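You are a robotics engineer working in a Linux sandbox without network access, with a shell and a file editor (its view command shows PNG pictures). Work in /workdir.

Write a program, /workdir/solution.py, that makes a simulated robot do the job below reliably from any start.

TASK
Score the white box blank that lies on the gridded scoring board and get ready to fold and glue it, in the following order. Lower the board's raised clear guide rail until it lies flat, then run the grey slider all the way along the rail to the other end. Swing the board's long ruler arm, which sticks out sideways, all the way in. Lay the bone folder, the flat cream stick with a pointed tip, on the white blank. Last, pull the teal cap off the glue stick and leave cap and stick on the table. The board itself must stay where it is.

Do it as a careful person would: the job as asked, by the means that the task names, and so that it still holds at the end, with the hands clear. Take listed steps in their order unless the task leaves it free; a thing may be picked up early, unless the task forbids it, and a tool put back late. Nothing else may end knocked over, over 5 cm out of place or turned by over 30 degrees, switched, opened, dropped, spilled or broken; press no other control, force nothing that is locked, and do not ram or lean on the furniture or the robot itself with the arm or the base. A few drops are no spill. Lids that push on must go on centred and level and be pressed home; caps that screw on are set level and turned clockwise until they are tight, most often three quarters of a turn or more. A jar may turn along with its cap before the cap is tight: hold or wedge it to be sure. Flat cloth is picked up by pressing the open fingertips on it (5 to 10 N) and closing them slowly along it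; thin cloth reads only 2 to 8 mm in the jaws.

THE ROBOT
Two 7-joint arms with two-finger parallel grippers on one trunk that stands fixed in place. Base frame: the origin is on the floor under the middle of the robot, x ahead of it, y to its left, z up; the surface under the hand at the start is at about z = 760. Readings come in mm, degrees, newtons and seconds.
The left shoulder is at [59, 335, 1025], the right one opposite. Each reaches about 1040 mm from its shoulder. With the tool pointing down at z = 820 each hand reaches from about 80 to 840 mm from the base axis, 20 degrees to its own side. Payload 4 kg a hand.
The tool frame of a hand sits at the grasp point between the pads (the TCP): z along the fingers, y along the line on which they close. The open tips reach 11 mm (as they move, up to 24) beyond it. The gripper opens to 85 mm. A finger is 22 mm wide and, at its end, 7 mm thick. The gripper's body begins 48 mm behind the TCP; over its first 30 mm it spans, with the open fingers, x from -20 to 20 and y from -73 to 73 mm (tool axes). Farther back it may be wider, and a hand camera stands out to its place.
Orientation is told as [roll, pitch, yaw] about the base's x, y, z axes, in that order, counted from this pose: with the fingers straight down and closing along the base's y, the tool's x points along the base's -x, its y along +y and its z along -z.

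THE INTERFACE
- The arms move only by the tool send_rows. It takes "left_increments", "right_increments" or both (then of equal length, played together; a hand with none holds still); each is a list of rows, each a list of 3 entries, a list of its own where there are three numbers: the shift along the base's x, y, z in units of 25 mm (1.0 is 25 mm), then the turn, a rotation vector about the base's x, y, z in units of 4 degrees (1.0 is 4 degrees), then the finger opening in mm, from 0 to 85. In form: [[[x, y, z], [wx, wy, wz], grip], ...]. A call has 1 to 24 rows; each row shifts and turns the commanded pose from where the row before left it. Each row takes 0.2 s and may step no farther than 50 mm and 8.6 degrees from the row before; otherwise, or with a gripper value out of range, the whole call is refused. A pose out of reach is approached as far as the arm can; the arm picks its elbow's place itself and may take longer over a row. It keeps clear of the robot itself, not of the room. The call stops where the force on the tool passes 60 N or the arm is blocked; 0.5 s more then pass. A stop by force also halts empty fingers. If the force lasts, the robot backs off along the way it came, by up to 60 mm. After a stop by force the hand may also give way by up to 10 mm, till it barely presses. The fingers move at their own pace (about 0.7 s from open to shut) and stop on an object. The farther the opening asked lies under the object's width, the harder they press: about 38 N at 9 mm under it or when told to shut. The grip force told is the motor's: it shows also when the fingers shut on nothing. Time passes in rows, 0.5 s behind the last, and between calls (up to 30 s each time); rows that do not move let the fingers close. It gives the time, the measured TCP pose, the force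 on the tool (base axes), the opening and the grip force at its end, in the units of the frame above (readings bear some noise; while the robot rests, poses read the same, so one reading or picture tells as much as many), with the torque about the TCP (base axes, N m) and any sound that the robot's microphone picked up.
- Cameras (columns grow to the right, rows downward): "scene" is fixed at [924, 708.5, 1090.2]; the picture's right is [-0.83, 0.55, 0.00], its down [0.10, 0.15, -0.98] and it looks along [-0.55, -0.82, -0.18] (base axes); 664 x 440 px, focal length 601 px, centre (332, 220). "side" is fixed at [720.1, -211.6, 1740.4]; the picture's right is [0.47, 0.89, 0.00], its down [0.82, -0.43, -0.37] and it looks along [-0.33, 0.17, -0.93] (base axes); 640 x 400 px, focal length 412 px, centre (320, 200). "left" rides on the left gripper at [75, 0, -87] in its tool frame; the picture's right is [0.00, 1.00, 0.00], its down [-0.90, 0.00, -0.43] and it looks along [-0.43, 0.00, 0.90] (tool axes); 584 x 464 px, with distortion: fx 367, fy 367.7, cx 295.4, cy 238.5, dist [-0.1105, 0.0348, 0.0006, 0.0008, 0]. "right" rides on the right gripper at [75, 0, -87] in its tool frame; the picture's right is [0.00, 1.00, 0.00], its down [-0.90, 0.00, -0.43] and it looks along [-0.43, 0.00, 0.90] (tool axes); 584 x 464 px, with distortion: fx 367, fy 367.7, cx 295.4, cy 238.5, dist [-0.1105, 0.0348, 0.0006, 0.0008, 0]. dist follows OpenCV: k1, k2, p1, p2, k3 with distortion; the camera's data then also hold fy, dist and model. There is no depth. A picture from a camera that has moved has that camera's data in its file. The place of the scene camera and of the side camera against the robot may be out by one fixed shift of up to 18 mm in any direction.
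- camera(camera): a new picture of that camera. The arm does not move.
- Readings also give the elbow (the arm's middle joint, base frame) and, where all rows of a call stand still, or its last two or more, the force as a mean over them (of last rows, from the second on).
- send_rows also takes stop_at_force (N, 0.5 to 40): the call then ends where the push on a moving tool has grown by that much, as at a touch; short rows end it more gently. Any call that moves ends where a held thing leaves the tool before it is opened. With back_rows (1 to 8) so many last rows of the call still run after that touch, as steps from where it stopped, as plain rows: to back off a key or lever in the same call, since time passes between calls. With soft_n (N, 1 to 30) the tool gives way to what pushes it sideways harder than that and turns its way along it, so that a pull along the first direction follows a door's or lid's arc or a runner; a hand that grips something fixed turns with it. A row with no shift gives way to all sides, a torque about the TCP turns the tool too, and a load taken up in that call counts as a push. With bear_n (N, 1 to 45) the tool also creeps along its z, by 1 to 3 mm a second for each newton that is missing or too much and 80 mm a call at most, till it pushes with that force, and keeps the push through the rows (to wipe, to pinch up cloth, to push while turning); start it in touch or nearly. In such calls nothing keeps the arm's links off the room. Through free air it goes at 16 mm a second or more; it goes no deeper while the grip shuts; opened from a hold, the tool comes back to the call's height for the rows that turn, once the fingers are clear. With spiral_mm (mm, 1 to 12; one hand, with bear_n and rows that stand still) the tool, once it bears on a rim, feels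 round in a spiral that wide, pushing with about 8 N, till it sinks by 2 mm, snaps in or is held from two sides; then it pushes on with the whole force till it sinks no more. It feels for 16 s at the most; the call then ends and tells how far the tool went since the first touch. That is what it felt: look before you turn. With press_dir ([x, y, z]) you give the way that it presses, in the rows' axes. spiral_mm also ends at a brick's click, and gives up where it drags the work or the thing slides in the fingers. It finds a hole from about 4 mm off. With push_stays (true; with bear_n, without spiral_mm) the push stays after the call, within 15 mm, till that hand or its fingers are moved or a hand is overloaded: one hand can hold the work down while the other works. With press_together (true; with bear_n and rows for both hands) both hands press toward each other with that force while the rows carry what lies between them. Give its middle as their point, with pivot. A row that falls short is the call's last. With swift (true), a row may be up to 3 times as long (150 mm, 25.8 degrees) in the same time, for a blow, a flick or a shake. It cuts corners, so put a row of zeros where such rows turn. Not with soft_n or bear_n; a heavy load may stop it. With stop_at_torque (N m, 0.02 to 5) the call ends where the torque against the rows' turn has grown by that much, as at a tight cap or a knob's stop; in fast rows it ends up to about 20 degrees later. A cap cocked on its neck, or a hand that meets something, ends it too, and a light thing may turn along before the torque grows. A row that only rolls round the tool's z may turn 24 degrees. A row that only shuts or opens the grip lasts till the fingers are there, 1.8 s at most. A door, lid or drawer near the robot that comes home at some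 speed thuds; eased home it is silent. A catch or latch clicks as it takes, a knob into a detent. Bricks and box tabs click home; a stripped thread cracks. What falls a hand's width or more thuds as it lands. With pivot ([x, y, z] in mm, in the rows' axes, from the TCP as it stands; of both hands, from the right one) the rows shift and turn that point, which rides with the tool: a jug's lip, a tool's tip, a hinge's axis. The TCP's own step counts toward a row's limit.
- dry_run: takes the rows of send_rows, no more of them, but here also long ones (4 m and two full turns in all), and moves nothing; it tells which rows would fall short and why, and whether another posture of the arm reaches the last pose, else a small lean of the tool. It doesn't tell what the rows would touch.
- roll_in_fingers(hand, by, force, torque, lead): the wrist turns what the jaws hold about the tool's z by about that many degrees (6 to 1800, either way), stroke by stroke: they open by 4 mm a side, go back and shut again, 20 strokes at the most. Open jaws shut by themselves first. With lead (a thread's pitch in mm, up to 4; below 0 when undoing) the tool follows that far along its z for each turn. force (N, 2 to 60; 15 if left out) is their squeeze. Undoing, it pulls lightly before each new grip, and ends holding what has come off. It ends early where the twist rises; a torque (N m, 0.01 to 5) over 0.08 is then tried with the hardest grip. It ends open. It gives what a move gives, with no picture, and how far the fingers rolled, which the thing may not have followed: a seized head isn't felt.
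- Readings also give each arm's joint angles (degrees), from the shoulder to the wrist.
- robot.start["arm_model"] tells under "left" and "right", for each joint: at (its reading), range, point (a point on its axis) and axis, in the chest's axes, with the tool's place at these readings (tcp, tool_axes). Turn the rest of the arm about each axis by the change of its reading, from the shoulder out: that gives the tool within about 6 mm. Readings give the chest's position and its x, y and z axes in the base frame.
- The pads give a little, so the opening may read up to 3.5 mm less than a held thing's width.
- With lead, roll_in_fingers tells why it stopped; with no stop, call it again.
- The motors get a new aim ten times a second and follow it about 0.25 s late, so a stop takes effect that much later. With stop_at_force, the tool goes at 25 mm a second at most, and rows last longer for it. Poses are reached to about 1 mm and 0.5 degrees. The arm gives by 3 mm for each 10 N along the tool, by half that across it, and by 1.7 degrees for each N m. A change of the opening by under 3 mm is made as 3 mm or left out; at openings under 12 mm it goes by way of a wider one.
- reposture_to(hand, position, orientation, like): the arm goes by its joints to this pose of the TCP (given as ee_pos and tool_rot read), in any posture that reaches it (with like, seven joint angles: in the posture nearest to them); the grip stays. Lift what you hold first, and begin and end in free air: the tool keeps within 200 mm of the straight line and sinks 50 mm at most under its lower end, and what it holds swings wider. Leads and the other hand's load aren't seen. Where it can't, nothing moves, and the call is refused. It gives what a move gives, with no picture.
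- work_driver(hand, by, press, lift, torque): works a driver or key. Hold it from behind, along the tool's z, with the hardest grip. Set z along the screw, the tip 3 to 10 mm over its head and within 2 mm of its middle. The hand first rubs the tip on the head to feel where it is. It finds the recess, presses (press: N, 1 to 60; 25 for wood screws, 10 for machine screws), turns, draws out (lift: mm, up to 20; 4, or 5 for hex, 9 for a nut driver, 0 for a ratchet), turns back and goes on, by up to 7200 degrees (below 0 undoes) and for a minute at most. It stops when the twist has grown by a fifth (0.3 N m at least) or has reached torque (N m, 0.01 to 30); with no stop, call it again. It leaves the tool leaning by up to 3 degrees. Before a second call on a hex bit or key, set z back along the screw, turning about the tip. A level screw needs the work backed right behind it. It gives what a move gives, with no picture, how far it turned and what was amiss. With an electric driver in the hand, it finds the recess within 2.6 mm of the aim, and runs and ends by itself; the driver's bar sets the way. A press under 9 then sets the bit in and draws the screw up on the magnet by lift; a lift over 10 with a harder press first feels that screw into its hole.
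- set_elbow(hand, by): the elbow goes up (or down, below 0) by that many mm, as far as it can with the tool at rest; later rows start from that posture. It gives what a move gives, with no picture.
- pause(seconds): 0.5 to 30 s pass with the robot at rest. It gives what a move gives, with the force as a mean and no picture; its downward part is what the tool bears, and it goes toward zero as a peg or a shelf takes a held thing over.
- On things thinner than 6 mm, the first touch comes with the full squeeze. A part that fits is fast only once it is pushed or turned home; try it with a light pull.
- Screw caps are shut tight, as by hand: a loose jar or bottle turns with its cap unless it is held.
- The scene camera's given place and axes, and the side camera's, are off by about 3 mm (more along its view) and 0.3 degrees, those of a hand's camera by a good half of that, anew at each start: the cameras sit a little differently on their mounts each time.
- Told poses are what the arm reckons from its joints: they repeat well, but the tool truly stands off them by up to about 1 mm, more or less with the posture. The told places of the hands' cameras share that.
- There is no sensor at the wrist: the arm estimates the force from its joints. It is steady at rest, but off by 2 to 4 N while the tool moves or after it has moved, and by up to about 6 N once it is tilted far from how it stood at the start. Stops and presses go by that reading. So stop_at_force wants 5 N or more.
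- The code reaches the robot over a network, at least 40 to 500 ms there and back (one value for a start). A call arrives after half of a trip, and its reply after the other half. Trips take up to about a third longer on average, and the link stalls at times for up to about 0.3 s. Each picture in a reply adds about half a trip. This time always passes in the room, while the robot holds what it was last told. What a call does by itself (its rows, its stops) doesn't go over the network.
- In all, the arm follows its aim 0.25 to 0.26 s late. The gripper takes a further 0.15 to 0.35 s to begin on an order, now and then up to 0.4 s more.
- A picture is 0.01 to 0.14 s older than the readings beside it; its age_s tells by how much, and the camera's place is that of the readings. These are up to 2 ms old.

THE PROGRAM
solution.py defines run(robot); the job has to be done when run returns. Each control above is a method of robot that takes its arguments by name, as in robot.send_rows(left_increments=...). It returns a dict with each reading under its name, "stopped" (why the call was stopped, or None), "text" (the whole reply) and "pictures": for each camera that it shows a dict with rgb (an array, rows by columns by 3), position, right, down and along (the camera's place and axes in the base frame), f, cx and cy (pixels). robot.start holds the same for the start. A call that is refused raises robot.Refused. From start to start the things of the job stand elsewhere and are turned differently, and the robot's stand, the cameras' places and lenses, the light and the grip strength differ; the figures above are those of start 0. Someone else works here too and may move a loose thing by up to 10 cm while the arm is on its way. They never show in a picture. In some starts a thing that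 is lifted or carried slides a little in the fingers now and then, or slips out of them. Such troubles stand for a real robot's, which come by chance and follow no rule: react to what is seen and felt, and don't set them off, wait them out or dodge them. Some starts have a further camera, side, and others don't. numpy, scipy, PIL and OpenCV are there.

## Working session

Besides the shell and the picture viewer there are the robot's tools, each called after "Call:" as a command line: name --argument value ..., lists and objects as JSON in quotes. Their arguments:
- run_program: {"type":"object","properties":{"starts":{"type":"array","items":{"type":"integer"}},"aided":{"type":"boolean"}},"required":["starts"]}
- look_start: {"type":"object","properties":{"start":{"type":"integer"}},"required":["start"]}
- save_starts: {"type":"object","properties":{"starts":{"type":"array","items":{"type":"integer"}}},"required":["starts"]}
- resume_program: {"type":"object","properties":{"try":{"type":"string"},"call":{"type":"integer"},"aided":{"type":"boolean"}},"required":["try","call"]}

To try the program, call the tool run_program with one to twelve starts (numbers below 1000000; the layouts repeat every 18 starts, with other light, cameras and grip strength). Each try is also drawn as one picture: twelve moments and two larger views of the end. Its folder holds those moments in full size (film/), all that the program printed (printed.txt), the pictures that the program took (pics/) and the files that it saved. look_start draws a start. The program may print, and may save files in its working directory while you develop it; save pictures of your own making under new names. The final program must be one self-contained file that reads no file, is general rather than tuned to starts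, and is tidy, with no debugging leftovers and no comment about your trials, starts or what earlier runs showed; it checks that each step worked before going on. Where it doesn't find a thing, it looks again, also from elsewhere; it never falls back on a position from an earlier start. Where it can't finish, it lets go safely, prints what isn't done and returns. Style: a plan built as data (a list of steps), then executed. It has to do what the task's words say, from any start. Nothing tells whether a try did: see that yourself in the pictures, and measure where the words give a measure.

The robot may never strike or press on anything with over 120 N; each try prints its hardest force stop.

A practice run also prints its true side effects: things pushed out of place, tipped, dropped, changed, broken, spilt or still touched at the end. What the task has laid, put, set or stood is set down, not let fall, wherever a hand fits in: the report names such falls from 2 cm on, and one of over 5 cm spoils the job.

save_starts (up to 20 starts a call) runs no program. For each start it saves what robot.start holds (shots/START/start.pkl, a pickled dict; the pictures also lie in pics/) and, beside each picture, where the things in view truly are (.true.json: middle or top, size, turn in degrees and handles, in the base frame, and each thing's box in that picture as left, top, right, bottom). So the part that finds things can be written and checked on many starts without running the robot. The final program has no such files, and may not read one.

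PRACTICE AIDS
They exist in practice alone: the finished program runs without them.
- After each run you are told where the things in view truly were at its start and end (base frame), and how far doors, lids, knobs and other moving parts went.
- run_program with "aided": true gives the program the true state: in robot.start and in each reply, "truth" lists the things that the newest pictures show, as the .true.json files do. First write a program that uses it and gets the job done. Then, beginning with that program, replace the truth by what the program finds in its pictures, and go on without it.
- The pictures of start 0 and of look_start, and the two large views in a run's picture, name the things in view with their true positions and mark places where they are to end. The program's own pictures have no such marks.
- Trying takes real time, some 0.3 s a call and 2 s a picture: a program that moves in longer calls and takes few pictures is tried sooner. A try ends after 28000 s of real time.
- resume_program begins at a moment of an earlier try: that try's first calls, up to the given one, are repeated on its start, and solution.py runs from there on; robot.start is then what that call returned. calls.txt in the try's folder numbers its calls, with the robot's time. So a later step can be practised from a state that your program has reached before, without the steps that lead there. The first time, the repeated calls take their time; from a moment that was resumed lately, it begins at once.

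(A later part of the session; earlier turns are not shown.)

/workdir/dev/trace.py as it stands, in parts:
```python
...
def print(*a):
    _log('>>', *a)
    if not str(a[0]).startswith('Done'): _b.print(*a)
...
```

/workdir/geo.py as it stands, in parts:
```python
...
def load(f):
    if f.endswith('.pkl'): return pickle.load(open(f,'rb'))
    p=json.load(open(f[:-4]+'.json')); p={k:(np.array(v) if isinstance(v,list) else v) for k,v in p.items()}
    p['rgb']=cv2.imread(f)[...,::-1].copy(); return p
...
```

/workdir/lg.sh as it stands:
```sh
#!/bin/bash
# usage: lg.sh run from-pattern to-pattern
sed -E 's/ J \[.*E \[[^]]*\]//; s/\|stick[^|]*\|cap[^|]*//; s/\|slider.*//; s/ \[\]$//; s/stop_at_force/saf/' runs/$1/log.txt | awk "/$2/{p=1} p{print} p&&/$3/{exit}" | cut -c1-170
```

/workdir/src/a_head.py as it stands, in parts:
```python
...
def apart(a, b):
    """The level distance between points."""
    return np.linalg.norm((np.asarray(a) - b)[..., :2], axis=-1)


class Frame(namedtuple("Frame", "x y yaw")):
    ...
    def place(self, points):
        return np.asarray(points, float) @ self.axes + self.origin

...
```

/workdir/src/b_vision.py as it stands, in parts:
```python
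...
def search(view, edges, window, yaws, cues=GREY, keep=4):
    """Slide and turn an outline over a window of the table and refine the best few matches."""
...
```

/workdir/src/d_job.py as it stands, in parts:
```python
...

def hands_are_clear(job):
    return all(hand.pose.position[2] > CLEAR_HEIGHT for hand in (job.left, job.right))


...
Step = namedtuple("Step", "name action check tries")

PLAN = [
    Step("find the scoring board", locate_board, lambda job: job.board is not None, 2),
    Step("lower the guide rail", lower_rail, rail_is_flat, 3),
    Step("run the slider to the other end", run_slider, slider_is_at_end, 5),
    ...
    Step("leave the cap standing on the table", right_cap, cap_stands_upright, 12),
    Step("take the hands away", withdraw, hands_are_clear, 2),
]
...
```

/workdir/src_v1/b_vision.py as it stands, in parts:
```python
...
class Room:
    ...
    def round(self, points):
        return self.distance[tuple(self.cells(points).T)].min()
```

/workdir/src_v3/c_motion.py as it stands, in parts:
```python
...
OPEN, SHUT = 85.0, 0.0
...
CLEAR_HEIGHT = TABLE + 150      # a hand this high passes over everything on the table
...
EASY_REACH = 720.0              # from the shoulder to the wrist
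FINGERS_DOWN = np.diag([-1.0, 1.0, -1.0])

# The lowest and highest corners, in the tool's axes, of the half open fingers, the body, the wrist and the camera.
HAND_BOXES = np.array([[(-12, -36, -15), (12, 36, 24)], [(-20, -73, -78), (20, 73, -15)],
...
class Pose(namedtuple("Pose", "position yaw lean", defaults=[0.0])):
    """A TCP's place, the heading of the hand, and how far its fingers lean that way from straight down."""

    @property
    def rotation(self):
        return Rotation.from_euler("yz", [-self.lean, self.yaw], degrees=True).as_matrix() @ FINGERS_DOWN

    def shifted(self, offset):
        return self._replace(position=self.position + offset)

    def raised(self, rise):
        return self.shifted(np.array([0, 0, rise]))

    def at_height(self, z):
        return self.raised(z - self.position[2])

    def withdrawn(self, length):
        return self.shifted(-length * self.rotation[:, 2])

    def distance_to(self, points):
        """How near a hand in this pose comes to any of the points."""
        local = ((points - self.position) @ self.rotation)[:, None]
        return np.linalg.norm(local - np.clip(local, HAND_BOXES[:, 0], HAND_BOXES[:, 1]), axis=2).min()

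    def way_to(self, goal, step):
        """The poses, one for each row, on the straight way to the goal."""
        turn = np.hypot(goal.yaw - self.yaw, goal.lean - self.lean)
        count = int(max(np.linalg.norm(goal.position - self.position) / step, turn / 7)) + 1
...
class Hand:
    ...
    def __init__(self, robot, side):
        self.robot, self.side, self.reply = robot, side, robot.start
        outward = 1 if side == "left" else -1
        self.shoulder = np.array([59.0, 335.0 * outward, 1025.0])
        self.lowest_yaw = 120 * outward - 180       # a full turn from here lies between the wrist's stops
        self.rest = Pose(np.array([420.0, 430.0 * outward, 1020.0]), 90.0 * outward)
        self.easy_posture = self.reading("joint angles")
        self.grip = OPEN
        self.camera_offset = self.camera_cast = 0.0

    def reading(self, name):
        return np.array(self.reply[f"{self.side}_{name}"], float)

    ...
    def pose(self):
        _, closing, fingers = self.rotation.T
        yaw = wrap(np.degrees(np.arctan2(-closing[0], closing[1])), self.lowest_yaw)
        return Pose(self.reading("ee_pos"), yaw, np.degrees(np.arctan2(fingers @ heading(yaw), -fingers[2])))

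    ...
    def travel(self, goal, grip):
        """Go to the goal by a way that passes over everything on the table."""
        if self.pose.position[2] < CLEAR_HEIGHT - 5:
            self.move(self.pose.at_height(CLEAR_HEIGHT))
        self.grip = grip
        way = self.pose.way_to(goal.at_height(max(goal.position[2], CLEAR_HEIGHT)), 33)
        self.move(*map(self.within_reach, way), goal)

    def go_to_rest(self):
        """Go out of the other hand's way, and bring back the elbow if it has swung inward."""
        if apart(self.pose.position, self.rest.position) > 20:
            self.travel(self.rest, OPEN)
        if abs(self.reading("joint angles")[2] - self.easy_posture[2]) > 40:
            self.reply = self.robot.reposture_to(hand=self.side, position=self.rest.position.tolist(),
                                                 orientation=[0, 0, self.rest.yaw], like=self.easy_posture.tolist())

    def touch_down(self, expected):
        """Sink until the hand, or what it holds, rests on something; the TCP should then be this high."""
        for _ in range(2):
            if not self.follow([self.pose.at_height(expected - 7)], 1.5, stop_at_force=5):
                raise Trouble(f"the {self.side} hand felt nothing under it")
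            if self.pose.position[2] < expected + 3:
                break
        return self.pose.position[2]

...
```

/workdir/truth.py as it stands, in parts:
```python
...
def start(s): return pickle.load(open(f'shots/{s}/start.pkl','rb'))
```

```bash
cd /workdir && for s in 131 132 133 134; do echo $s; python3 - $s <<'P'
import re,sys
L=open(f'runs/028_start{sys.argv[1]}/log.txt').read().split('\n')
for side in ('left','right'):
    rows=[l for l in L if re.match(r'\s+\[[\d.]+\] '+side,l)]
    for k,l in enumerate(rows):
        m=re.search(r'\[([\d.]+)\].*-> (\[[^]]*\]) yaw (\S+).*(J \[[^]]*\]) (E \[[^]]*\])',l)
        p=eval(m[2])
        if k==0 or (abs(p[0]-420)<5 and abs(abs(p[1])-430)<5): print(' ',side,*m.groups())
P
done; ./lg.sh 029_start134 "fell" "RESULT" | cut -c1-150 | head -24
```

```text
131
  left 3.4 [420.4, 430.1, 1020.2] 90.0 J [-29, 12, -16, 99, 3, 70, 102] E [130, 376, 1437]
  left 88.0 [420.2, 430.1, 1019.6] 89.7 J [-15, 11, 0, 100, 0, 70, 106] E [135, 356, 1438]
  left 247.0 [419.2, 430.2, 1020.4] 90.1 J [-32, 12, -19, 99, 4, 70, 101] E [127, 378, 1437]
  right 6.9 [539.5, 15.9, 1029.4] -89.9 J [20, 47, -43, 48, 30, 93, 39] E [347, -232, 1317]
  right 13.8 [420.4, -431.4, 1020.0] -89.9 J [-56, 17, -52, 98, 14, 72, 91] E [122, -434, 1428]
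  right 193.6 [419.5, -430.6, 1019.7] -89.6 J [-48, 14, -40, 99, 10, 70, 96] E [122, -409, 1434]
  right 236.1 [419.3, -429.6, 1019.2] -89.9 J [-43, 14, -35, 98, 8, 70, 97] E [126, -402, 1434]
132
  left 3.4 [419.5, 430.9, 1020.1] 89.8 J [-27, 11, -13, 99, 3, 70, 103] E [130, 371, 1438]
  left 85.6 [419.7, 430.7, 1019.3] 90.1 J [-17, 11, -1, 100, 0, 70, 106] E [134, 358, 1438]
  left 224.1 [419.6, 430.8, 1020.0] 89.7 J [-20, 11, -5, 99, 1, 70, 105] E [132, 363, 1438]
  right 6.7 [539.4, 14.2, 1030.6] -90.1 J [22, 45, -35, 49, 24, 92, 42] E [334, -224, 1326]
  right 13.6 [419.8, -430.0, 1019.3] -90.1 J [-45, 14, -36, 98, 8, 70, 96] E [125, -404, 1434]
  right 168.6 [419.0, -430.4, 1019.8] -90.1 J [-35, 12, -23, 99, 5, 70, 100] E [127, -383, 1437]
  right 213.3 [419.9, -430.3, 1019.8] -89.9 J [-40, 13, -30, 99, 7, 70, 99] E [126, -394, 1435]
133
  left 3.4 [420.6, 429.8, 1019.9] 90.2 J [-40, 13, -30, 99, 7, 70, 98] E [126, 393, 1435]
  left 87.7 [419.1, 430.1, 1019.8] 90.0 J [-26, 11, -12, 99, 2, 70, 103] E [130, 370, 1438]
  left 266.4 [419.9, 429.5, 1020.2] 89.6 J [-32, 12, -20, 99, 4, 70, 102] E [128, 380, 1437]
  right 6.8 [540.6, 14.5, 1030.2] -89.7 J [27, 43, -22, 48, 14, 91, 47] E [316, -205, 1334]
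  right 13.4 [419.6, -431.3, 1021.2] -90.1 J [-28, 11, -15, 99, 3, 70, 103] E [129, -373, 1438]
  right 214.3 [419.8, -430.1, 1020.2] -90.2 J [-27, 11, -14, 99, 3, 70, 102] E [129, -372, 1438]
  right 257.9 [421.0, -429.6, 1019.5] -89.7 J [-25, 12, -11, 99, 2, 70, 103] E [133, -370, 1437]
134
  left 3.5 [419.2, 430.5, 1019.1] 90.0 J [-48, 15, -41, 99, 10, 70, 95] E [123, 411, 1433]
  left 82.2 [420.1, 430.0, 1019.8] 90.0 J [-31, 12, -18, 99, 4, 70, 102] E [128, 378, 1437]
  right 7.3 [540.0, 15.0, 1029.9] -90.1 J [31, 42, -12, 49, 8, 90, 50] E [302, -191, 1339]
  right 15.9 [419.4, -430.5, 1020.8] -90.1 J [-19, 11, -4, 99, 1, 70, 105] E [132, -360, 1438]
>>    fell [[650.0, -247.0, 771.0], -69.0, 88]
  [184.7] right n=5  -> [652.7, -253.0, 895.6] yaw -68.2 lean 0.2 op 84.8 F [-0.4, -0.2, 0.8] 
  [185.8] right n=1  -> [653.1, -251.9, 895.3] yaw -68.3 lean 0.1 op 84.8 F [0.6, 0.1, -0.4] 
  view03 right |folder [650, -247, 771] -69.0 tilt 88 |board [600, 0, 774] -90.0 
     find_folder -> (F(651.5,-246.9,111.5),760.00,True) (2.1s)
  [190.1] right n=3  -> [653.8, -252.8, 820.3] yaw -68.8 lean -0.3 op 84.8 F [0.1, 1.7, 1.5] 
  view04 right |folder [650, -247, 771] -69.0 tilt 88 |board [600, 0, 774] -90.0 
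     find_folder -> (F(651.9,-247.7,111.5),760.00,True) (0.7s)
  [193.5] right n=1  -> [653.5, -253.2, 820.3] yaw -68.8 lean -0.3 op 0.0 F [-0.4, 1.5, 1.2] 
  [194.7] right n=1  -> [657.9, -261.4, 835.4] yaw -68.8 lean 0.1 op 0.0 F [0.6, 0.7, 0.5] 
  [200.4] right n=24 {'saf': 5} -> [658.0, -260.9, 805.9] yaw -68.8 lean 0.1 op 0.0 F [0.1, -0.3, 1.8] stopped in row 24 (right hand): TOUCH
  [203.3] right n=10  -> [638.7, -268.6, 805.8] yaw -68.8 lean 0.2 op 0.0 F [0.8, 0.5, 0.7] 
  [204.8] right n=3  -> [638.5, -268.9, 910.7] yaw -68.8 lean 0.1 op 0.0 F [-0.2, 0.5, -2.0] 
  [206.7] right n=5  -> [652.2, -257.5, 929.0] yaw -90.2 lean 0.0 op 85.1 F [-2.1, -0.7, -0.9] 
  view05 right |folder [641, -251, 763] -68.0 |board [600, 0, 774] -90.0 
     find_folder -> (F(641.3,-250.0,291.7),760.00,False) (1.2s)
  [210.5] right n=5  -> [639.0, -244.5, 895.3] yaw -68.3 lean 0.2 op 85.1 F [-1.3, 0.8, 0.7] 
  [211.6] right n=1  -> [639.1, -244.3, 895.6] yaw -68.3 lean 0.1 op 85.1 F [-1.5, 0.6, 0.7] 
  view06 right |folder [641, -251, 763] -68.0 |board [600, 0, 774] -90.0 
     find_folder -> (F(641.6,-249.9,291.7),760.00,False) (1.0s)
  [214.8] right n=3  -> [639.0, -244.4, 820.4] yaw -68.3 lean -0.2 op 85.1 F [0.4, 0.7, 1.4] 
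  view07 right |folder [641, -251, 763] -68.0 |board [600, 0, 774] -90.0 
     find_folder -> (F(642.0,-249.7,291.7),760.00,False) (0.3s)
  [217.6] right n=1  -> [639.1, -244.6, 820.9] yaw -68.3 lean -0.3 op 40.0 F [0.1, 0.8, 0.7] 
```

```bash
cd /workdir && python3 - <<'P'
import re,glob,collections
c=collections.Counter()
for f in sorted(glob.glob('runs/0*/log.txt')):
    for l in open(f):
        m=re.search(r'\[([\d.]+)\] (left|right).*-> (\[[^]]*\]) yaw (\S+).*J (\[[^]]*\]) E (\[[^]]*\])',l)
        if not m: continue
        p=eval(m[3]); J=eval(m[5]); E=eval(m[6])
        if abs(p[0]-420)<5 and abs(abs(p[1])-430)<5:
            c[(round(J[2],-1),round(abs(E[1]),-1))]+=1
            if J[2]>15 or J[2]<-70: print(f,m[1],m[2],J,E)
print(sorted(c.items()))
P
```

```text
[((-60, 460), 1), ((-50, 430), 2), ((-50, 440), 2), ((-40, 400), 11), ((-40, 410), 12), ((-30, 390), 11), ((-30, 400), 3), ((-20, 370), 7), ((-20, 380), 29), ((-20, 390), 3), ((-10, 360), 8), ((-10, 370), 31), ((0, 350), 7), ((0, 360), 21), ((10, 340), 5), ((10, 350), 11)]
```

```bash
cd /workdir && python3 - <<'P'
import re,glob,collections,pickle
for f in sorted(glob.glob('runs/0*/log.txt')):
    w=None
    for l in open(f):
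        m=re.search(r'\[([\d.]+)\] (left|right).*-> (\[[^]]*\]) yaw (\S+) lean (\S+).*J (\[[^]]*\]) E (\[[^]]*\])',l)
        if not m: continue
        J=eval(m[6])
        if w is None or J[2]>w[0]: w=(J[2],m[1],m[2],m[3],m[4],m[5],J,m[7])
    if w and w[0]>25: print(f,*w)
print([ (round(s['left_joint angles'][2]),round(s['right_joint angles'][2])) for s in (pickle.load(open(f,'rb')) for f in sorted(glob.glob('shots/*/start.pkl')))])
P
grep -l reposture runs/01[3-9]*/calls.txt runs/020*/calls.txt
```

```text
runs/012_start102/log.txt 32 213.0 left [533.6, 229.5, 945.4] 209.8 0.1 [32, 31, 32, 88, -17, 66, -27] [248, 220, 1385]
runs/012_start111/log.txt 32 667.5 right [347.4, -399.3, 894.6] -169.2 0.4 [13, 12, 32, 127, -9, 43, 36] [153, -315, 1435]
runs/012_start112/log.txt 30 207.6 left [534.0, 281.6, 944.6] 212.5 -0.4 [25, 29, 30, 90, -16, 64, -24] [251, 247, 1391]
runs/012_start116/log.txt 30 194.2 left [536.5, 279.9, 944.3] 212.3 0.2 [25, 30, 30, 89, -16, 65, -24] [255, 246, 1388]
runs/015_start105/log.txt 38 340.0 left [560.0, 334.9, 910.5] 270.1 -15.0 [32, 38, 38, 88, -8, 61, -86] [286, 199, 1355]
runs/016_start105/log.txt 38 340.0 left [560.0, 334.1, 909.3] 270.2 -14.9 [31, 38, 38, 88, -9, 60, -86] [287, 200, 1354]
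runs/021_start122/log.txt 30 295.7 left [482.2, 330.9, 945.5] 217.5 -0.0 [21, 22, 30, 101, -13, 60, -24] [215, 276, 1412]
runs/021_start124/log.txt 27 218.9 left [486.6, 278.4, 945.5] 215.4 -0.2 [26, 23, 27, 99, -12, 60, -30] [213, 262, 1411]
runs/021_start125/log.txt 26 204.2 left [485.5, 281.7, 945.8] 215.1 -0.2 [25, 23, 26, 100, -12, 60, -30] [212, 265, 1412]
runs/021_start126/log.txt 26 225.0 left [484.5, 282.0, 944.9] 215.4 -0.4 [25, 22, 26, 100, -11, 59, -31] [210, 266, 1413]
runs/021_start127/log.txt 30 220.4 left [484.3, 282.6, 945.0] 215.2 -0.0 [28, 23, 30, 100, -13, 61, -28] [212, 257, 1410]
runs/021_start129/log.txt 33 211.2 left [436.8, 281.2, 945.7] 218.6 -0.2 [33, 17, 33, 108, -11, 57, -34] [172, 265, 1425]
runs/028_start130/log.txt 28 216.1 left [535.0, 283.4, 945.5] 212.7 -0.2 [24, 29, 28, 90, -15, 64, -25] [252, 252, 1391]
runs/028_start137/log.txt 34 229.2 left [485.3, 281.3, 945.5] 215.3 -0.4 [31, 24, 34, 100, -15, 61, -27] [211, 247, 1409]
[(-47, -42), (-43, -36), (-44, -32), (-24, -48), (-22, -86), (-28, -47), (-88, -39), (-37, -76), (-57, -41), (-37, -48), (-83, -60), (-22, -71), (-48, -33), (-37, 78), (-31, -89), (-20, -46), (-34, -57), (-43, -35)]
```

```bash
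cd /workdir && grep " right n" runs/021_start121/log.txt | sed 's/op .*J /J /' | head -4; grep -c reposture runs/021_start121/calls.txt; python3 - <<'P'
import pickle,glob
for f in sorted(glob.glob('shots/*/start.pkl')):
    s=pickle.load(open(f,'rb'))
    if s['right_joint angles'][2]>0 or min(s['right_joint angles'][2],s['left_joint angles'][2])<-85: print(f,s['right_joint angles'],s['right_elbow'],s['right_ee_pos'],s['left_joint angles'],s['left_elbow'])
P
```

```text
  [7.0] right n=14  -> [540.2, 14.6, 1031.0] yaw -89.9 lean 0.1 J [28, 43, -21, 48, 14, 91, 47] E [315, -204, 1335]  []
  [15.4] right n=15  -> [420.0, -431.5, 1018.6] yaw -90.0 lean -0.2 J [-28, 12, -14, 99, 3, 70, 103] E [131, -374, 1437]  []
  [94.7] right n=11  -> [479.6, -133.4, 955.3] yaw -90.0 lean -0.1 J [10, 28, -22, 90, 11, 64, 55] E [250, -302, 1399]  []
  [97.5] right n=8  -> [499.5, -336.7, 1029.6] yaw -90.0 lean -0.1 J [-15, 20, -20, 86, 7, 75, 85] E [198, -372, 1420]  []
0
shots/12/start.pkl [-37.9, 26.0, -85.5, 86.6, 26.0, 91.0, 133.4] [193.9, -449.0, 1406.1] [406.4, -216.3, 1104.9] [4.8, 11.7, -21.6, 83.0, 4.3, 86.2, 153.7] [143.1, 328.9, 1437.0]
shots/14/start.pkl [-1.4, 19.6, -38.6, 85.9, 12.3, 78.9, 142.0] [197.1, -340.1, 1423.0] [436.3, -145.2, 1053.9] [-41.9, 24.8, -88.5, 84.5, 24.8, 94.4, 135.5] [178.8, 453.2, 1409.1]
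shots/5/start.pkl [122.0, -25.4, 77.6, 90.8, 24.8, 94.4, 136.4] [162.0, -472.9, 1407.1] [384.9, -251.8, 1125.7] [-7.5, 14.2, -37.3, 89.1, 8.7, 79.6, 149.4] [157.1, 350.1, 1434.0]
shots/6/start.pkl [-41.2, 27.5, -89.4, 89.2, 27.6, 90.4, 132.1] [193.8, -463.0, 1401.1] [400.9, -226.2, 1096.7] [5.9, 18.0, -30.9, 73.9, 9.1, 90.5, 144.6] [187.0, 323.1, 1426.0]
```

```bash
cd /workdir && python3 - <<'P'
import pickle,glob,re
s=pickle.load(open('shots/5/start.pkl','rb'))
m=s['arm_model']['right']
print(m.keys() if isinstance(m,dict) else type(m))
for j in (m['joints'] if 'joints' in m else m): print(j)
for f in sorted(glob.glob('runs/0*/log.txt')):
    for l in open(f):
        k=re.search(r'J (\[[^]]*\])',l)
        if k and eval(k[1])[1]<-5: print(f,l[:200]); break
P
ls shots
```

```text
dict_keys(['at', 'range', 'point', 'axis', 'slides', 'tcp', 'tool_axes'])
at
range
point
axis
slides
tcp
tool_axes
0
1
10
11
12
13
14
15
16
17
2
3
4
5
6
7
8
9
```

Call:
save_starts --starts '[300,301,302,303,304,305,306,307,308,309,310,311,312,313,314,315,316,317,318,319]'

```text
shots/300: start.pkl, pics/000_scene.true.json, pics/000_right.true.json, pics/000_left.true.json, pics/000_side.true.json
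shots/301: start.pkl, pics/000_scene.true.json, pics/000_right.true.json, pics/000_left.true.json, pics/000_side.true.json
shots/302: start.pkl, pics/000_scene.true.json, pics/000_right.true.json, pics/000_left.true.json, pics/000_side.true.json
shots/303: start.pkl, pics/000_scene.true.json, pics/000_right.true.json, pics/000_left.true.json, pics/000_side.true.json
shots/304: start.pkl, pics/000_scene.true.json, pics/000_right.true.json, pics/000_left.true.json, pics/000_side.true.json
shots/305: start.pkl, pics/000_scene.true.json, pics/000_right.true.json, pics/000_left.true.json, pics/000_side.true.json
shots/306: start.pkl, pics/000_scene.true.json, pics/000_right.true.json, pics/000_left.true.json, pics/000_side.true.json
shots/307: start.pkl, pics/000_scene.true.json, pics/000_right.true.json, pics/000_left.true.json, pics/000_side.true.json
shots/308: start.pkl, pics/000_scene.true.json, pics/000_right.true.json, pics/000_left.true.json, pics/000_side.true.json
shots/309: start.pkl, pics/000_scene.true.json, pics/000_right.true.json, pics/000_left.true.json, pics/000_side.true.json
shots/310: start.pkl, pics/000_scene.true.json, pics/000_right.true.json, pics/000_left.true.json, pics/000_side.true.json
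shots/311: start.pkl, pics/000_scene.true.json, pics/000_right.true.json, pics/000_left.true.json, pics/000_side.true.json
shots/312: start.pkl, pics/000_scene.true.json, pics/000_right.true.json, pics/000_left.true.json, pics/000_side.true.json
shots/313: start.pkl, pics/000_scene.true.json, pics/000_right.true.json, pics/000_left.true.json, pics/000_side.true.json
shots/314: start.pkl, pics/000_scene.true.json, pics/000_right.true.json, pics/000_left.true.json, pics/000_side.true.json
shots/315: start.pkl, pics/000_scene.true.json, pics/000_right.true.json, pics/000_left.true.json, pics/000_side.true.json
shots/316: start.pkl, pics/000_scene.true.json, pics/000_right.true.json, pics/000_left.true.json, pics/000_side.true.json
shots/317: start.pkl, pics/000_scene.true.json, pics/000_right.true.json, pics/000_left.true.json, pics/000_side.true.json
shots/318: start.pkl, pics/000_scene.true.json, pics/000_right.true.json, pics/000_left.true.json, pics/000_side.true.json
shots/319: start.pkl, pics/000_scene.true.json, pics/000_right.true.json, pics/000_left.true.json, pics/000_side.true.json
```

```bash
cd /workdir && python3 - <<'P'
import pickle,glob,re,numpy as np
s=pickle.load(open('shots/5/start.pkl','rb'))
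print(s['arm_model']['right']['range'])
for n in range(300,320):
    s=pickle.load(open(f'shots/{n}/start.pkl','rb'))
    print(n,*[(np.int32(s[h+'_joint angles']).tolist(),np.int32(s[h+'_ee_pos']).tolist()) for h in ('left','right')])
P
```

```text
[[-175.0, 175.0], [-126.0, 126.0], [-175.0, 175.0], [2.0, 145.0], [-175.0, 175.0], [-117.0, 117.0], [-175.0, 175.0]]
300 ([-2, 13, -33, 78, 7, 90, 149], [424, 177, 1126]) ([-34, 33, -75, 84, 32, 87, 139], [478, -258, 1055])
301 ([138, -38, 94, 91, 38, 86, 134], [476, 262, 1031]) ([-1, 19, -40, 84, 12, 80, 141], [437, -142, 1063])
302 ([127, -22, 85, 90, 22, 91, 138], [395, 235, 1116]) ([-7, 15, -41, 80, 10, 88, 146], [426, -173, 1112])
303 ([-4, 20, -42, 86, 14, 78, 140], [436, 144, 1048]) ([-18, 15, -51, 84, 11, 86, 146], [417, -193, 1104])
304 ([-18, 33, -61, 77, 28, 86, 139], [505, 199, 1052]) ([-21, 13, -51, 87, 10, 83, 150], [409, -209, 1093])
305 ([-10, 30, -49, 75, 22, 84, 143], [511, 184, 1049]) ([-9, 17, -45, 83, 12, 84, 144], [427, -168, 1087])
306 ([-23, 20, -44, 87, 14, 77, 157], [472, 268, 1043]) ([-8, 18, -46, 80, 13, 86, 142], [431, -161, 1099])
307 ([-17, 27, -48, 84, 21, 77, 147], [496, 222, 1022]) ([-14, 18, -52, 84, 14, 84, 142], [426, -171, 1084])
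308 ([-15, 30, -53, 80, 24, 80, 142], [504, 201, 1032]) ([-9, 30, -45, 78, 21, 80, 143], [511, -182, 1029])
309 ([-6, 14, -38, 80, 8, 87, 149], [423, 179, 1113]) ([-13, 27, -46, 79, 19, 81, 147], [502, -207, 1046])
310 ([-4, 18, -21, 83, 6, 79, 163], [481, 251, 1058]) ([-15, 16, -49, 87, 12, 81, 145], [420, -185, 1075])
311 ([3, 18, -33, 77, 10, 87, 143], [439, 136, 1101]) ([-30, 21, -73, 83, 20, 90, 139], [413, -202, 1114])
312 ([7, 18, -29, 75, 9, 87, 143], [442, 126, 1104]) ([-36, 29, -73, 81, 28, 88, 144], [471, -270, 1080])
313 ([0, 13, -29, 81, 6, 86, 150], [425, 174, 1106]) ([-24, 32, -62, 85, 28, 80, 140], [492, -230, 1023])
314 ([-6, 20, -25, 87, 8, 74, 160], [484, 246, 1026]) ([-16, 30, -54, 79, 24, 82, 143], [502, -205, 1043])
315 ([-10, 20, -49, 87, 15, 79, 140], [431, 160, 1058]) ([1, 20, -37, 84, 12, 79, 141], [439, -133, 1053])
316 ([-13, 10, -38, 87, 6, 83, 154], [408, 211, 1097]) ([-3, 17, -40, 80, 11, 85, 143], [433, -153, 1093])
317 ([-2, 13, -31, 88, 7, 80, 150], [422, 182, 1071]) ([-16, 14, -48, 86, 11, 83, 147], [417, -193, 1088])
318 ([7, 19, -30, 75, 9, 87, 142], [442, 124, 1099]) ([-30, 21, -72, 84, 20, 88, 139], [413, -202, 1106])
319 ([-24, 22, -50, 84, 17, 81, 153], [476, 260, 1059]) ([-2, 18, -39, 82, 11, 82, 142], [436, -147, 1074])
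```

```bash
cd /workdir && python3 - <<'P'
p='src/c_motion.py'
s=open(p).read()
s=s.replace('''FINGERS_DOWN = np.diag([-1.0, 1.0, -1.0])
''','''FINGERS_DOWN = np.diag([-1.0, 1.0, -1.0])
REST_POSTURE = [-25.0, 11.0, -10.0, 99.0, 2.0, 70.0, 103.0]     # leaves every joint room for the whole job
''')
s=s.replace('''        self.easy_posture = self.reading("joint angles")
''','')
old=s[s.index("    def go_to_rest(self):"):s.index("    def touch_down(self")]
new='''    @property
    def is_at_rest(self):
        return apart(self.pose.position, self.rest.position) < 20

    @property
    def has_rest_posture(self):
        return abs(self.reading("joint angles") - REST_POSTURE).max() < 45

    def go_to_rest(self):
        """Go out of the other hand's way, and unwind the arm if its joints are far from their best place."""
        if not self.is_at_rest:
            self.travel(self.rest, OPEN)
        if not self.has_rest_posture:
            self.reply = self.robot.reposture_to(hand=self.side, position=self.rest.position.tolist(),
                                                 orientation=[0, 0, self.rest.yaw], like=REST_POSTURE)

'''
s=s.replace(old,new)
open(p,'w').write(s)
p='src/d_job.py'
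s=open(p).read()
s=s.replace('''def hands_are_clear(job):
    return all(hand.pose.position[2] > CLEAR_HEIGHT for hand in (job.left, job.right))
''','''def hands_are_at_rest(job):
    return job.left.is_at_rest and job.right.is_at_rest
''')
s=s.replace('''PLAN = [
''','''PLAN = [
    Step("bring the arms into their working posture", withdraw, hands_are_at_rest, 2),
''')
s=s.replace("withdraw, hands_are_clear, 2","withdraw, hands_are_at_rest, 2")
open(p,'w').write(s)
P
./build.sh dev/trace.py
```

```text
1421 solution.py
```

Call:
run_program --starts '[5,301,302]' --aided true

```text
start 5: the program ran to its end; ended at 238 s after 111 calls; force stops 0; side effects: none; picture: runs/031_start5/film.png
truly, at the start (base frame, mm): clear guide rail middle [552.0, 65.0, 813.0], turned to 91.0 degrees (shut 0.0, open 92.0); scoring slider middle [708.0, 70.0, 823.0], slid to 0.0 (shut 0.0, open 305.0); swing-out ruler middle [404.0, -245.0, 773.0], turned to 0.0 degrees (shut 88.0, open 0.0); bone folder middle [545.0, -470.0, 763.0], turned 177.0 degrees; white box blank middle [560.0, -30.0, 779.0], its own corners [[451.0, 28.0, 779.0], [453.0, -92.0, 779.0], [669.0, -88.0, 779.0], [667.0, 33.0, 779.0]], 100% lying open; glue stick middle [485.0, 230.0, 801.0], turned -90.0 degrees; glue stick cap middle [485.0, 230.0, 839.0], turned -90.0 degrees; scoring board middle [550.0, -50.0, 774.0], turned -90.0 degrees; scoring button middle [708.0, 78.0, 822.0], slid to -0.0 (shut 0.0, open 2.0); orange box blank middle [715.0, 285.0, 760.0], its own corners [[610.0, 351.0, 761.0], [604.0, 230.0, 761.0], [820.0, 219.0, 761.0], [826.0, 340.0, 761.0]], 100% lying open
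truly, at the end (base frame, mm): clear guide rail middle [552.0, 38.0, 783.0], turned to -0.0 degrees (shut 0.0, open 92.0); scoring slider middle [403.0, 28.0, 787.0], slid to 305.0 (shut 0.0, open 305.0); swing-out ruler middle [492.0, -162.0, 773.0], turned to 88.0 degrees (shut 88.0, open 0.0); bone folder middle [558.0, -37.0, 782.0], turned -179.0 degrees; white box blank middle [560.0, -30.0, 779.0], its own corners [[450.0, 28.0, 779.0], [453.0, -93.0, 779.0], [669.0, -88.0, 779.0], [666.0, 32.0, 779.0]], 100% lying open; glue stick middle [486.0, 229.0, 801.0], turned -90.0 degrees; glue stick cap middle [545.0, 268.0, 773.0], turned -89.0 degrees; pulpboard coaster middle [635.0, -540.0, 761.0], turned -88.0 degrees; scored card base middle [710.0, 445.0, 760.0], its own corners [[600.0, 511.0, 761.0], [605.0, 371.0, 761.0], [820.0, 379.0, 761.0], [815.0, 519.0, 761.0]], 100% lying open; rubber stamp middle [722.0, -555.0, 773.0], turned -81.0 degrees; orange box blank middle [715.0, 285.0, 760.0], its own corners [[610.0, 351.0, 761.0], [604.0, 230.0, 761.0], [820.0, 219.0, 761.0], [826.0, 340.0, 761.0]], 100% lying open; note card middle [632.0, -685.0, 760.0], its own corners [[597.0, -620.0, 760.0], [591.0, -746.0, 760.0], [667.0, -750.0, 760.0], [673.0, -624.0, 760.0]], 100% lying open; paper offcut middle [755.0, -421.0, 760.0], its own corners [[691.0, -416.0, 760.0], [729.0, -480.0, 760.0], [819.0, -426.0, 760.0], [781.0, -362.0, 760.0]], 100% lying open; folded paper slip middle [767.0, -401.0, 769.0], its own corners [[724.0, -381.0, 762.0], [759.0, -448.0, 762.0], [761.0, -447.0, 763.0], [726.0, -381.0, 763.0]], 52% lying open; folded scrap paper middle [764.0, -412.0, 763.0], its own corners [[704.0, -389.0, 760.0], [756.0, -475.0, 760.0], [756.0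, -474.0, 761.0], [705.0, -389.0, 761.0]], 51% lying open; purple card sheet middle [710.0, 615.0, 760.0], its own corners [[605.0, 689.0, 761.0], [600.0, 549.0, 761.0], [815.0, 541.0, 761.0], [820.0, 681.0, 761.0]], 100% lying open
truly, parts that move: clear guide rail turns from 0 (shut) to 92 (open) degrees: 91 at the start, -0 to 91 on the way, -0 at the end; scoring slider slides from 0 (shut) to 305 (open) mm: 0 at the start, 0 to 305 on the way, 305 at the end; swing-out ruler turns from 88 (shut) to 0 (open) degrees: 0 at the start, 0 to 88 on the way, 88 at the end; scoring button slides from 0 (shut) to 2 (open) mm: -0 at the start, -0 to -0 on the way, -0 at the end; orange ink pad lid turns from 0 (shut) to 150 (open) degrees: -0 at the start, -0 to -0 on the way, -0 at the end

start 301: the program ran to its end; ended at 287 s after 127 calls; force stops 0; side effects: none; picture: runs/031_start301/film.png
truly, at the start (base frame, mm): clear guide rail middle [552.0, 115.0, 813.0], turned to 91.0 degrees (shut 0.0, open 92.0); scoring slider middle [708.0, 120.0, 823.0], slid to 0.0 (shut 0.0, open 305.0); swing-out ruler middle [404.0, -195.0, 773.0], turned to 0.0 degrees (shut 88.0, open 0.0); bone folder middle [517.0, -396.0, 763.0], turned -8.0 degrees; white box blank middle [560.0, 20.0, 779.0], its own corners [[451.0, 78.0, 779.0], [453.0, -43.0, 779.0], [669.0, -38.0, 779.0], [667.0, 82.0, 779.0]], 100% lying open; glue stick middle [485.0, 280.0, 801.0], turned -90.0 degrees; glue stick cap middle [485.0, 280.0, 839.0], turned -90.0 degrees; scoring button middle [708.0, 127.0, 822.0], slid to -0.0 (shut 0.0, open 2.0); scoring board middle [550.0, 0.0, 774.0], turned -90.0 degrees; orange box blank middle [715.0, 335.0, 760.0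], its own corners [[610.0, 401.0, 761.0], [604.0, 280.0, 761.0], [820.0, 269.0, 761.0], [826.0, 389.0, 761.0]], 100% lying open; scored card base middle [710.0, 495.0, 760.0], its own corners [[600.0, 561.0, 761.0], [605.0, 421.0, 761.0], [820.0, 429.0, 761.0], [816.0, 568.0, 761.0]], 100% lying open; grid sheet middle [748.0, -49.0, 760.0], its own corners [[608.0, 167.0, 760.0], [608.0, -265.0, 760.0], [888.0, -265.0, 760.0], [888.0, 167.0, 760.0]], 100% lying open
truly, at the end (base frame, mm): clear guide rail middle [552.0, 87.0, 783.0], turned to -0.0 degrees (shut 0.0, open 92.0); scoring slider middle [403.0, 78.0, 787.0], slid to 305.0 (shut 0.0, open 305.0); swing-out ruler middle [492.0, -113.0, 773.0], turned to 88.0 degrees (shut 88.0, open 0.0); bone folder middle [561.0, 11.0, 782.0], turned 1.0 degrees; white box blank middle [560.0, 20.0, 779.0], its own corners [[451.0, 78.0, 779.0], [454.0, -42.0, 779.0], [670.0, -38.0, 779.0], [667.0, 83.0, 779.0]], 100% lying open; glue stick middle [488.0, 277.0, 801.0], turned -92.0 degrees; glue stick cap middle [541.0, 319.0, 773.0], turned -96.0 degrees; pulpboard coaster middle [635.0, -490.0, 761.0], turned -88.0 degrees; note card middle [632.0, -635.0, 760.0], its own corners [[597.0, -570.0, 760.0], [590.0, -697.0, 760.0], [667.0, -701.0, 760.0], [673.0, -574.0, 760.0]], 100% lying open; scored card base middle [710.0, 495.0, 760.0], its own corners [[600.0, 561.0, 761.0], [605.0, 421.0, 761.0], [820.0, 429.0, 761.0], [816.0, 568.0, 761.0]], 100% lying open; rubber stamp middle [722.0, -505.0, 773.0], turned -81.0 degrees; orange box blank middle [715.0, 335.0, 760.0], its own corners [[610.0, 401.0, 761.0], [604.0, 280.0, 761.0], [820.0, 269.0, 761.0], [826.0, 389.0, 761.0]], 100% lying open; rubber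 stamp middle [707.0, -588.0, 773.0], turned -111.0 degrees; scoring button middle [403.0, 78.0, 795.0], slid to -0.0 (shut 0.0, open 2.0); paper offcut middle [755.0, -371.0, 760.0], its own corners [[691.0, -366.0, 760.0], [729.0, -430.0, 760.0], [819.0, -376.0, 760.0], [781.0, -312.0, 760.0]], 100% lying open; folded scrap paper middle [763.0, -362.0, 763.0], its own corners [[704.0, -339.0, 760.0], [756.0, -425.0, 760.0], [756.0, -424.0, 761.0], [705.0, -339.0, 761.0]], 51% lying open
truly, parts that move: clear guide rail turns from 0 (shut) to 92 (open) degrees: 91 at the start, -0 to 91 on the way, -0 at the end; scoring slider slides from 0 (shut) to 305 (open) mm: 0 at the start, 0 to 305 on the way, 305 at the end; swing-out ruler turns from 88 (shut) to 0 (open) degrees: 0 at the start, 0 to 88 on the way, 88 at the end; scoring button slides from 0 (shut) to 2 (open) mm: -0 at the start, -0 to -0 on the way, -0 at the end; punch ram slides from 0 (shut) to 11 (open) mm: -0 at the start, -0 to -0 on the way, -0 at the end; punch lever turns from 0 (shut) to 8 (open) degrees: -0 at the start, -0 to -0 on the way, -0 at the end; orange ink pad lid turns from 0 (shut) to 150 (open) degrees: -0 at the start, -0 to -0 on the way, -0 at the end

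start 302: the program ran to its end; ended at 248 s after 112 calls; force stops 0; side effects: none; picture: runs/031_start302/film.png
truly, at the start (base frame, mm): clear guide rail middle [552.0, 165.0, 813.0], turned to 91.0 degrees (shut 0.0, open 92.0); scoring slider middle [708.0, 170.0, 823.0], slid to 0.0 (shut 0.0, open 305.0); swing-out ruler middle [404.0, -145.0, 773.0], turned to 0.0 degrees (shut 88.0, open 0.0); bone folder middle [537.0, -314.0, 763.0], turned 112.0 degrees; white box blank middle [560.0, 70.0, 779.0], its own corners [[451.0, 128.0, 779.0], [453.0, 7.0, 779.0], [669.0, 12.0, 779.0], [667.0, 132.0, 779.0]], 100% lying open; glue stick middle [485.0, 330.0, 801.0], turned -90.0 degrees; glue stick cap middle [485.0, 330.0, 839.0], turned -90.0 degrees; scoring board middle [550.0, 50.0, 774.0], turned -90.0 degrees; scoring button middle [708.0, 177.0, 822.0], slid to -0.0 (shut 0.0, open 2.0)
truly, at the end (base frame, mm): clear guide rail middle [552.0, 137.0, 783.0], turned to -0.0 degrees (shut 0.0, open 92.0); scoring slider middle [403.0, 128.0, 787.0], slid to 305.0 (shut 0.0, open 305.0); swing-out ruler middle [492.0, -63.0, 773.0], turned to 88.0 degrees (shut 88.0, open 0.0); bone folder middle [561.0, 63.0, 782.0], turned -179.0 degrees; white box blank middle [561.0, 70.0, 779.0], its own corners [[451.0, 128.0, 779.0], [454.0, 8.0, 779.0], [670.0, 12.0, 779.0], [667.0, 133.0, 779.0]], 100% lying open; glue stick middle [485.0, 330.0, 801.0], turned -90.0 degrees; glue stick cap middle [542.0, 372.0, 773.0], turned -90.0 degrees; pulpboard coaster middle [635.0, -440.0, 761.0], turned -88.0 degrees; note card middle [632.0, -585.0, 760.0], its own corners [[597.0, -520.0, 760.0], [590.0, -647.0, 760.0], [667.0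, -651.0, 760.0], [673.0, -524.0, 760.0]], 100% lying open; scoring button middle [403.0, 128.0, 795.0], slid to -0.0 (shut 0.0, open 2.0); rubber stamp middle [722.0, -455.0, 773.0], turned -81.0 degrees; rubber stamp middle [707.0, -538.0, 773.0], turned -111.0 degrees; orange box blank middle [715.0, 385.0, 760.0], its own corners [[610.0, 451.0, 761.0], [604.0, 330.0, 761.0], [820.0, 319.0, 761.0], [826.0, 439.0, 761.0]], 100% lying open; scored card base middle [710.0, 545.0, 760.0], its own corners [[600.0, 611.0, 761.0], [605.0, 471.0, 761.0], [820.0, 479.0, 761.0], [816.0, 618.0, 761.0]], 100% lying open; paper offcut middle [755.0, -321.0, 760.0], its own corners [[691.0, -316.0, 760.0], [729.0, -380.0, 760.0], [819.0, -326.0, 760.0], [781.0, -262.0, 760.0]], 100% lying open; rubber stamp middle [728.0, -635.0, 773.0], turned -62.0 degrees
truly, parts that move: clear guide rail turns from 0 (shut) to 92 (open) degrees: 91 at the start, -0 to 91 on the way, -0 at the end; scoring slider slides from 0 (shut) to 305 (open) mm: 0 at the start, 0 to 305 on the way, 305 at the end; swing-out ruler turns from 88 (shut) to 0 (open) degrees: 0 at the start, 0 to 88 on the way, 88 at the end; scoring button slides from 0 (shut) to 2 (open) mm: -0 at the start, -0 to -0 on the way, -0 at the end; punch ram slides from 0 (shut) to 11 (open) mm: -0 at the start, -0 to -0 on the way, -0 at the end; punch lever turns from 0 (shut) to 8 (open) degrees: -0 at the start, -0 to -0 on the way, -0 at the end; orange ink pad lid turns from 0 (shut) to 150 (open) degrees: -0 at the start, -0 to -0 on the way, -0 at the end
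```

```bash
cd /workdir && for s in 5 301 302; do grep reposture runs/031_start$s/calls.txt; grep " n=" runs/031_start$s/log.txt | sed 's/op .*J /J /' | head -6 | cut -c1-140; done; ./lg.sh 031_start301 "Done: lay the" "Done: leave" | cut -c1-160
```

```text
2 10.0 s reposture_to
  [3.4] right n=14  -> [420.4, -429.8, 1020.5] yaw -90.0 lean 0.1 J [109, -22, 109, 101, 21, 74, 84] E [122, -466, 1418]  []
  [13.4] left n=14  -> [420.1, 429.8, 1020.7] yaw 89.8 lean -0.2 J [-26, 11, -13, 99, 2, 70, 103] E [131, 371, 1438]  []
  [16.9] right n=15  -> [539.9, 15.9, 1029.9] yaw -89.9 lean -0.3 J [29, 42, -18, 49, 12, 90, 48] E [310, -200, 1338]  []
  [25.7] right n=15  -> [420.2, -431.5, 1020.2] yaw -90.0 lean -0.1 J [-24, 11, -10, 99, 2, 70, 104] E [131, -368, 1438]  []
  [29.8] left n=17  -> [550.3, -62.3, 1030.3] yaw 90.2 lean -0.1 J [33, 50, -19, 34, 14, 97, 46] E [330, 159, 1298]  []
  [38.4] left n=14  -> [573.2, 92.0, 882.5] yaw -0.1 lean 0.3 J [6, 48, -38, 74, 30, 68, 135] E [370, 304, 1308]  []
3 13.8 s reposture_to
  [3.5] right n=14  -> [420.6, -430.1, 1020.5] yaw -89.8 lean -0.1 J [-28, 12, -14, 99, 3, 70, 103] E [130, -373, 1437]  []
  [7.0] left n=14  -> [420.3, 431.3, 1020.3] yaw 89.9 lean -0.1 J [108, -22, 108, 101, 21, 73, 85] E [120, 466, 1419]  []
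  [17.6] right n=15  -> [539.4, 15.9, 1030.0] yaw -89.8 lean 0.0 J [28, 43, -21, 48, 14, 91, 47] E [315, -204, 1335]  []
  [26.7] right n=15  -> [419.9, -430.9, 1020.6] yaw -90.0 lean 0.1 J [-28, 11, -14, 99, 3, 70, 102] E [130, -373, 1438]  []
  [30.8] left n=16  -> [548.1, -15.6, 1030.1] yaw 89.9 lean -0.2 J [29, 44, -17, 46, 11, 91, 49] E [315, 196, 1331]  []
  [39.8] left n=14  -> [574.4, 138.8, 884.3] yaw 0.1 lean -0.3 J [1, 46, -36, 77, 27, 66, 140] E [360, 332, 1320]  []
3 13.6 s reposture_to
  [3.5] right n=14  -> [419.2, -431.1, 1020.4] yaw -89.9 lean -0.1 J [-29, 12, -16, 99, 3, 70, 102] E [130, -375, 1437]  []
  [6.9] left n=14  -> [419.7, 430.1, 1020.5] yaw 90.0 lean 0.0 J [111, -19, 114, 101, 18, 72, 88] E [121, 447, 1425]  []
  [17.3] right n=15  -> [539.8, 14.8, 1030.2] yaw -90.3 lean 0.4 J [27, 43, -22, 48, 15, 91, 46] E [316, -204, 1334]  []
  [26.2] right n=15  -> [418.7, -430.6, 1020.0] yaw -90.0 lean -0.2 J [-29, 11, -15, 99, 3, 70, 103] E [128, -374, 1438]  []
  [29.8] left n=14  -> [550.2, 34.7, 1030.6] yaw 90.0 lean -0.2 J [23, 39, -17, 55, 10, 87, 53] E [305, 231, 1353]  []
  [38.9] left n=14  -> [573.5, 186.9, 882.9] yaw 0.4 lean -0.2 J [-5, 44, -37, 81, 28, 64, 143] E [350, 360, 1328]  []
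>> Done: lay the bone folder on the blank
  [230.4] right n=15  -> [420.2, -430.8, 1019.8] yaw -89.9 lean 0.1 op 85.3 F [1.0, -2.2, -1.4] 
  [233.9] left n=14  -> [604.3, 290.2, 1029.4] yaw 180.0 lean 0.3 op 85.3 F [0.5, 0.0, 2.1] 
  view20 left |folder [561, 11, 782] 1.0 |board [550, 0, 774] -90.0 
     find_cylinders -> ([483.9, 278.2, 760.0],0.92) (0.1s)
     find_cylinders -> ([483.3, 278.5, 760.0],0.19) (0.1s)
     find_stick -> ([483.9, 278.2, 760.0],True) (0.3s)
     plan_uncapping -> (35.28,[541.0, 318.6, 760.0]) (0.1s)
  [236.7] left n=7  -> [483.4, 278.4, 945.5] yaw 215.4 lean -0.3 op 85.3 F [0.5, -1.0, 1.4] 
  [242.2] right n=23  -> [430.2, 242.6, 849.0] yaw 35.5 lean 55.1 op 60.5 F [0.5, -2.2, -1.0] 
  view21 left |folder [561, 11, 782] 1.0 |board [550, 0, 774] -90.0 
     find_cylinders -> ([485.9, 278.0, 760.0],0.96) (0.1s)
     find_cylinders -> ([485.1, 278.0, 760.0],0.08) (0.2s)
     find_stick -> ([485.9, 278.0, 760.0],True) (0.3s)
  [246.6] right n=15 {'saf': 9} -> [481.0, 271.5, 808.7] yaw 35.4 lean 55.1 op 60.5 F [0.7, -2.4, -0.1] 
  view22 left |folder [561, 11, 782] 1.0 |board [550, 0, 774] -90.0 
     find_cylinders -> ([485.6, 278.0, 760.0],0.96) (0.1s)
     find_cylinders -> ([485.0, 277.9, 760.0],0.08) (0.2s)
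     find_stick -> ([485.6, 278.0, 760.0],True) (0.3s)
  [248.9] right n=1  -> [480.8, 272.0, 808.7] yaw 35.0 lean 54.7 op 24.0 F [0.7, -1.7, 0.0] 
  [250.5] left n=4  -> [486.8, 276.0, 887.0] yaw 215.3 lean 0.1 op 50.5 F [-0.3, -0.3, 2.3] 
  [252.7] left n=7 {'saf': 9} -> [487.5, 276.0, 852.9] yaw 215.3 lean -0.0 op 50.5 F [0.7, 0.0, 2.2] 
  [254.8] left n=1  -> [487.4, 275.9, 853.0] yaw 215.3 lean -0.0 op 24.3 F [0.7, 0.1, 2.0] 
  [257.5] left n=10  -> [487.1, 276.9, 878.3] yaw 215.3 lean -0.0 op 24.3 F [-0.1, -1.0, -0.4] 
  [259.8] left n=8  -> [540.9, 318.0, 804.7] yaw 215.3 lean -0.1 op 24.0 F [1.2, -0.4, 1.3] 
  [263.4] left n=17 {'saf': 5} -> [540.8, 318.0, 786.6] yaw 215.3 lean -0.0 op 24.0 F [0.8, -0.4, 2.9] stopped in row 15 (left hand): TOUCH
  [264.9] left n=1  -> [540.9, 317.9, 786.6] yaw 215.3 lean -0.0 op 45.1 F [0.6, -0.4, 2.5] 
  [267.2] left n=8  -> [540.1, 318.2, 945.7] yaw 215.3 lean -0.1 op 44.8 F [0.6, -1.4, 0.6] 
  [268.8] right n=1  -> [480.8, 271.8, 808.6] yaw 35.0 lean 54.7 op 59.9 F [0.5, -2.6, -0.3] 
  [270.7] right n=6  -> [434.2, 238.8, 849.0] yaw 35.0 lean 54.7 op 59.9 F [1.7, -1.5, -0.5] 
  [271.8] right n=2  -> [433.1, 238.9, 909.3] yaw 35.1 lean 54.5 op 59.9 F [0.5, -1.1, -1.4] 
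  [276.9] right n=22  -> [421.2, -431.0, 1021.2] yaw -90.1 lean 0.2 op 85.3 F [0.7, -1.8, -0.5] 
  [279.0] left n=7  -> [589.6, 277.6, 988.8] yaw 179.8 lean 0.1 op 84.8 F [0.1, 0.4, 1.0] 
  view23 left |folder [561, 11, 782] 1.0 |board [550, 0, 774] -90.0 
     find_cylinders -> ([486.9, 274.7, 760.0],0.41) (0.2s)
     find_cylinders -> ([487.2, 274.7, 760.0],0.80) (0.2s)
     find_stick -> ([487.2, 274.7, 760.0],False) (0.4s)
>> Done: pull the cap off the glue stick
  [281.3] left n=4  -> [556.1, 319.1, 1030.4] yaw 179.9 lean 0.0 op 84.8 F [0.7, -2.7, 1.8] 
  view24 left |folder [561, 11, 782] 1.0 |board [550, 0, 774] -90.0 
     find_cap -> ([540.4, 317.1, 773.0],True,90) (0.0s)
  [284.1] left n=9  -> [530.6, 329.6, 910.1] yaw 128.6 lean 0.1 op 84.8 F [0.8, -1.0, 1.7] 
  view25 left |folder [561, 11, 782] 1.0 |board [550, 0, 774] -90.0 
     find_cap -> ([540.6, 318.2, 773.0],True,90) (0.0s)
>> Done: leave the cap standing on the table
```

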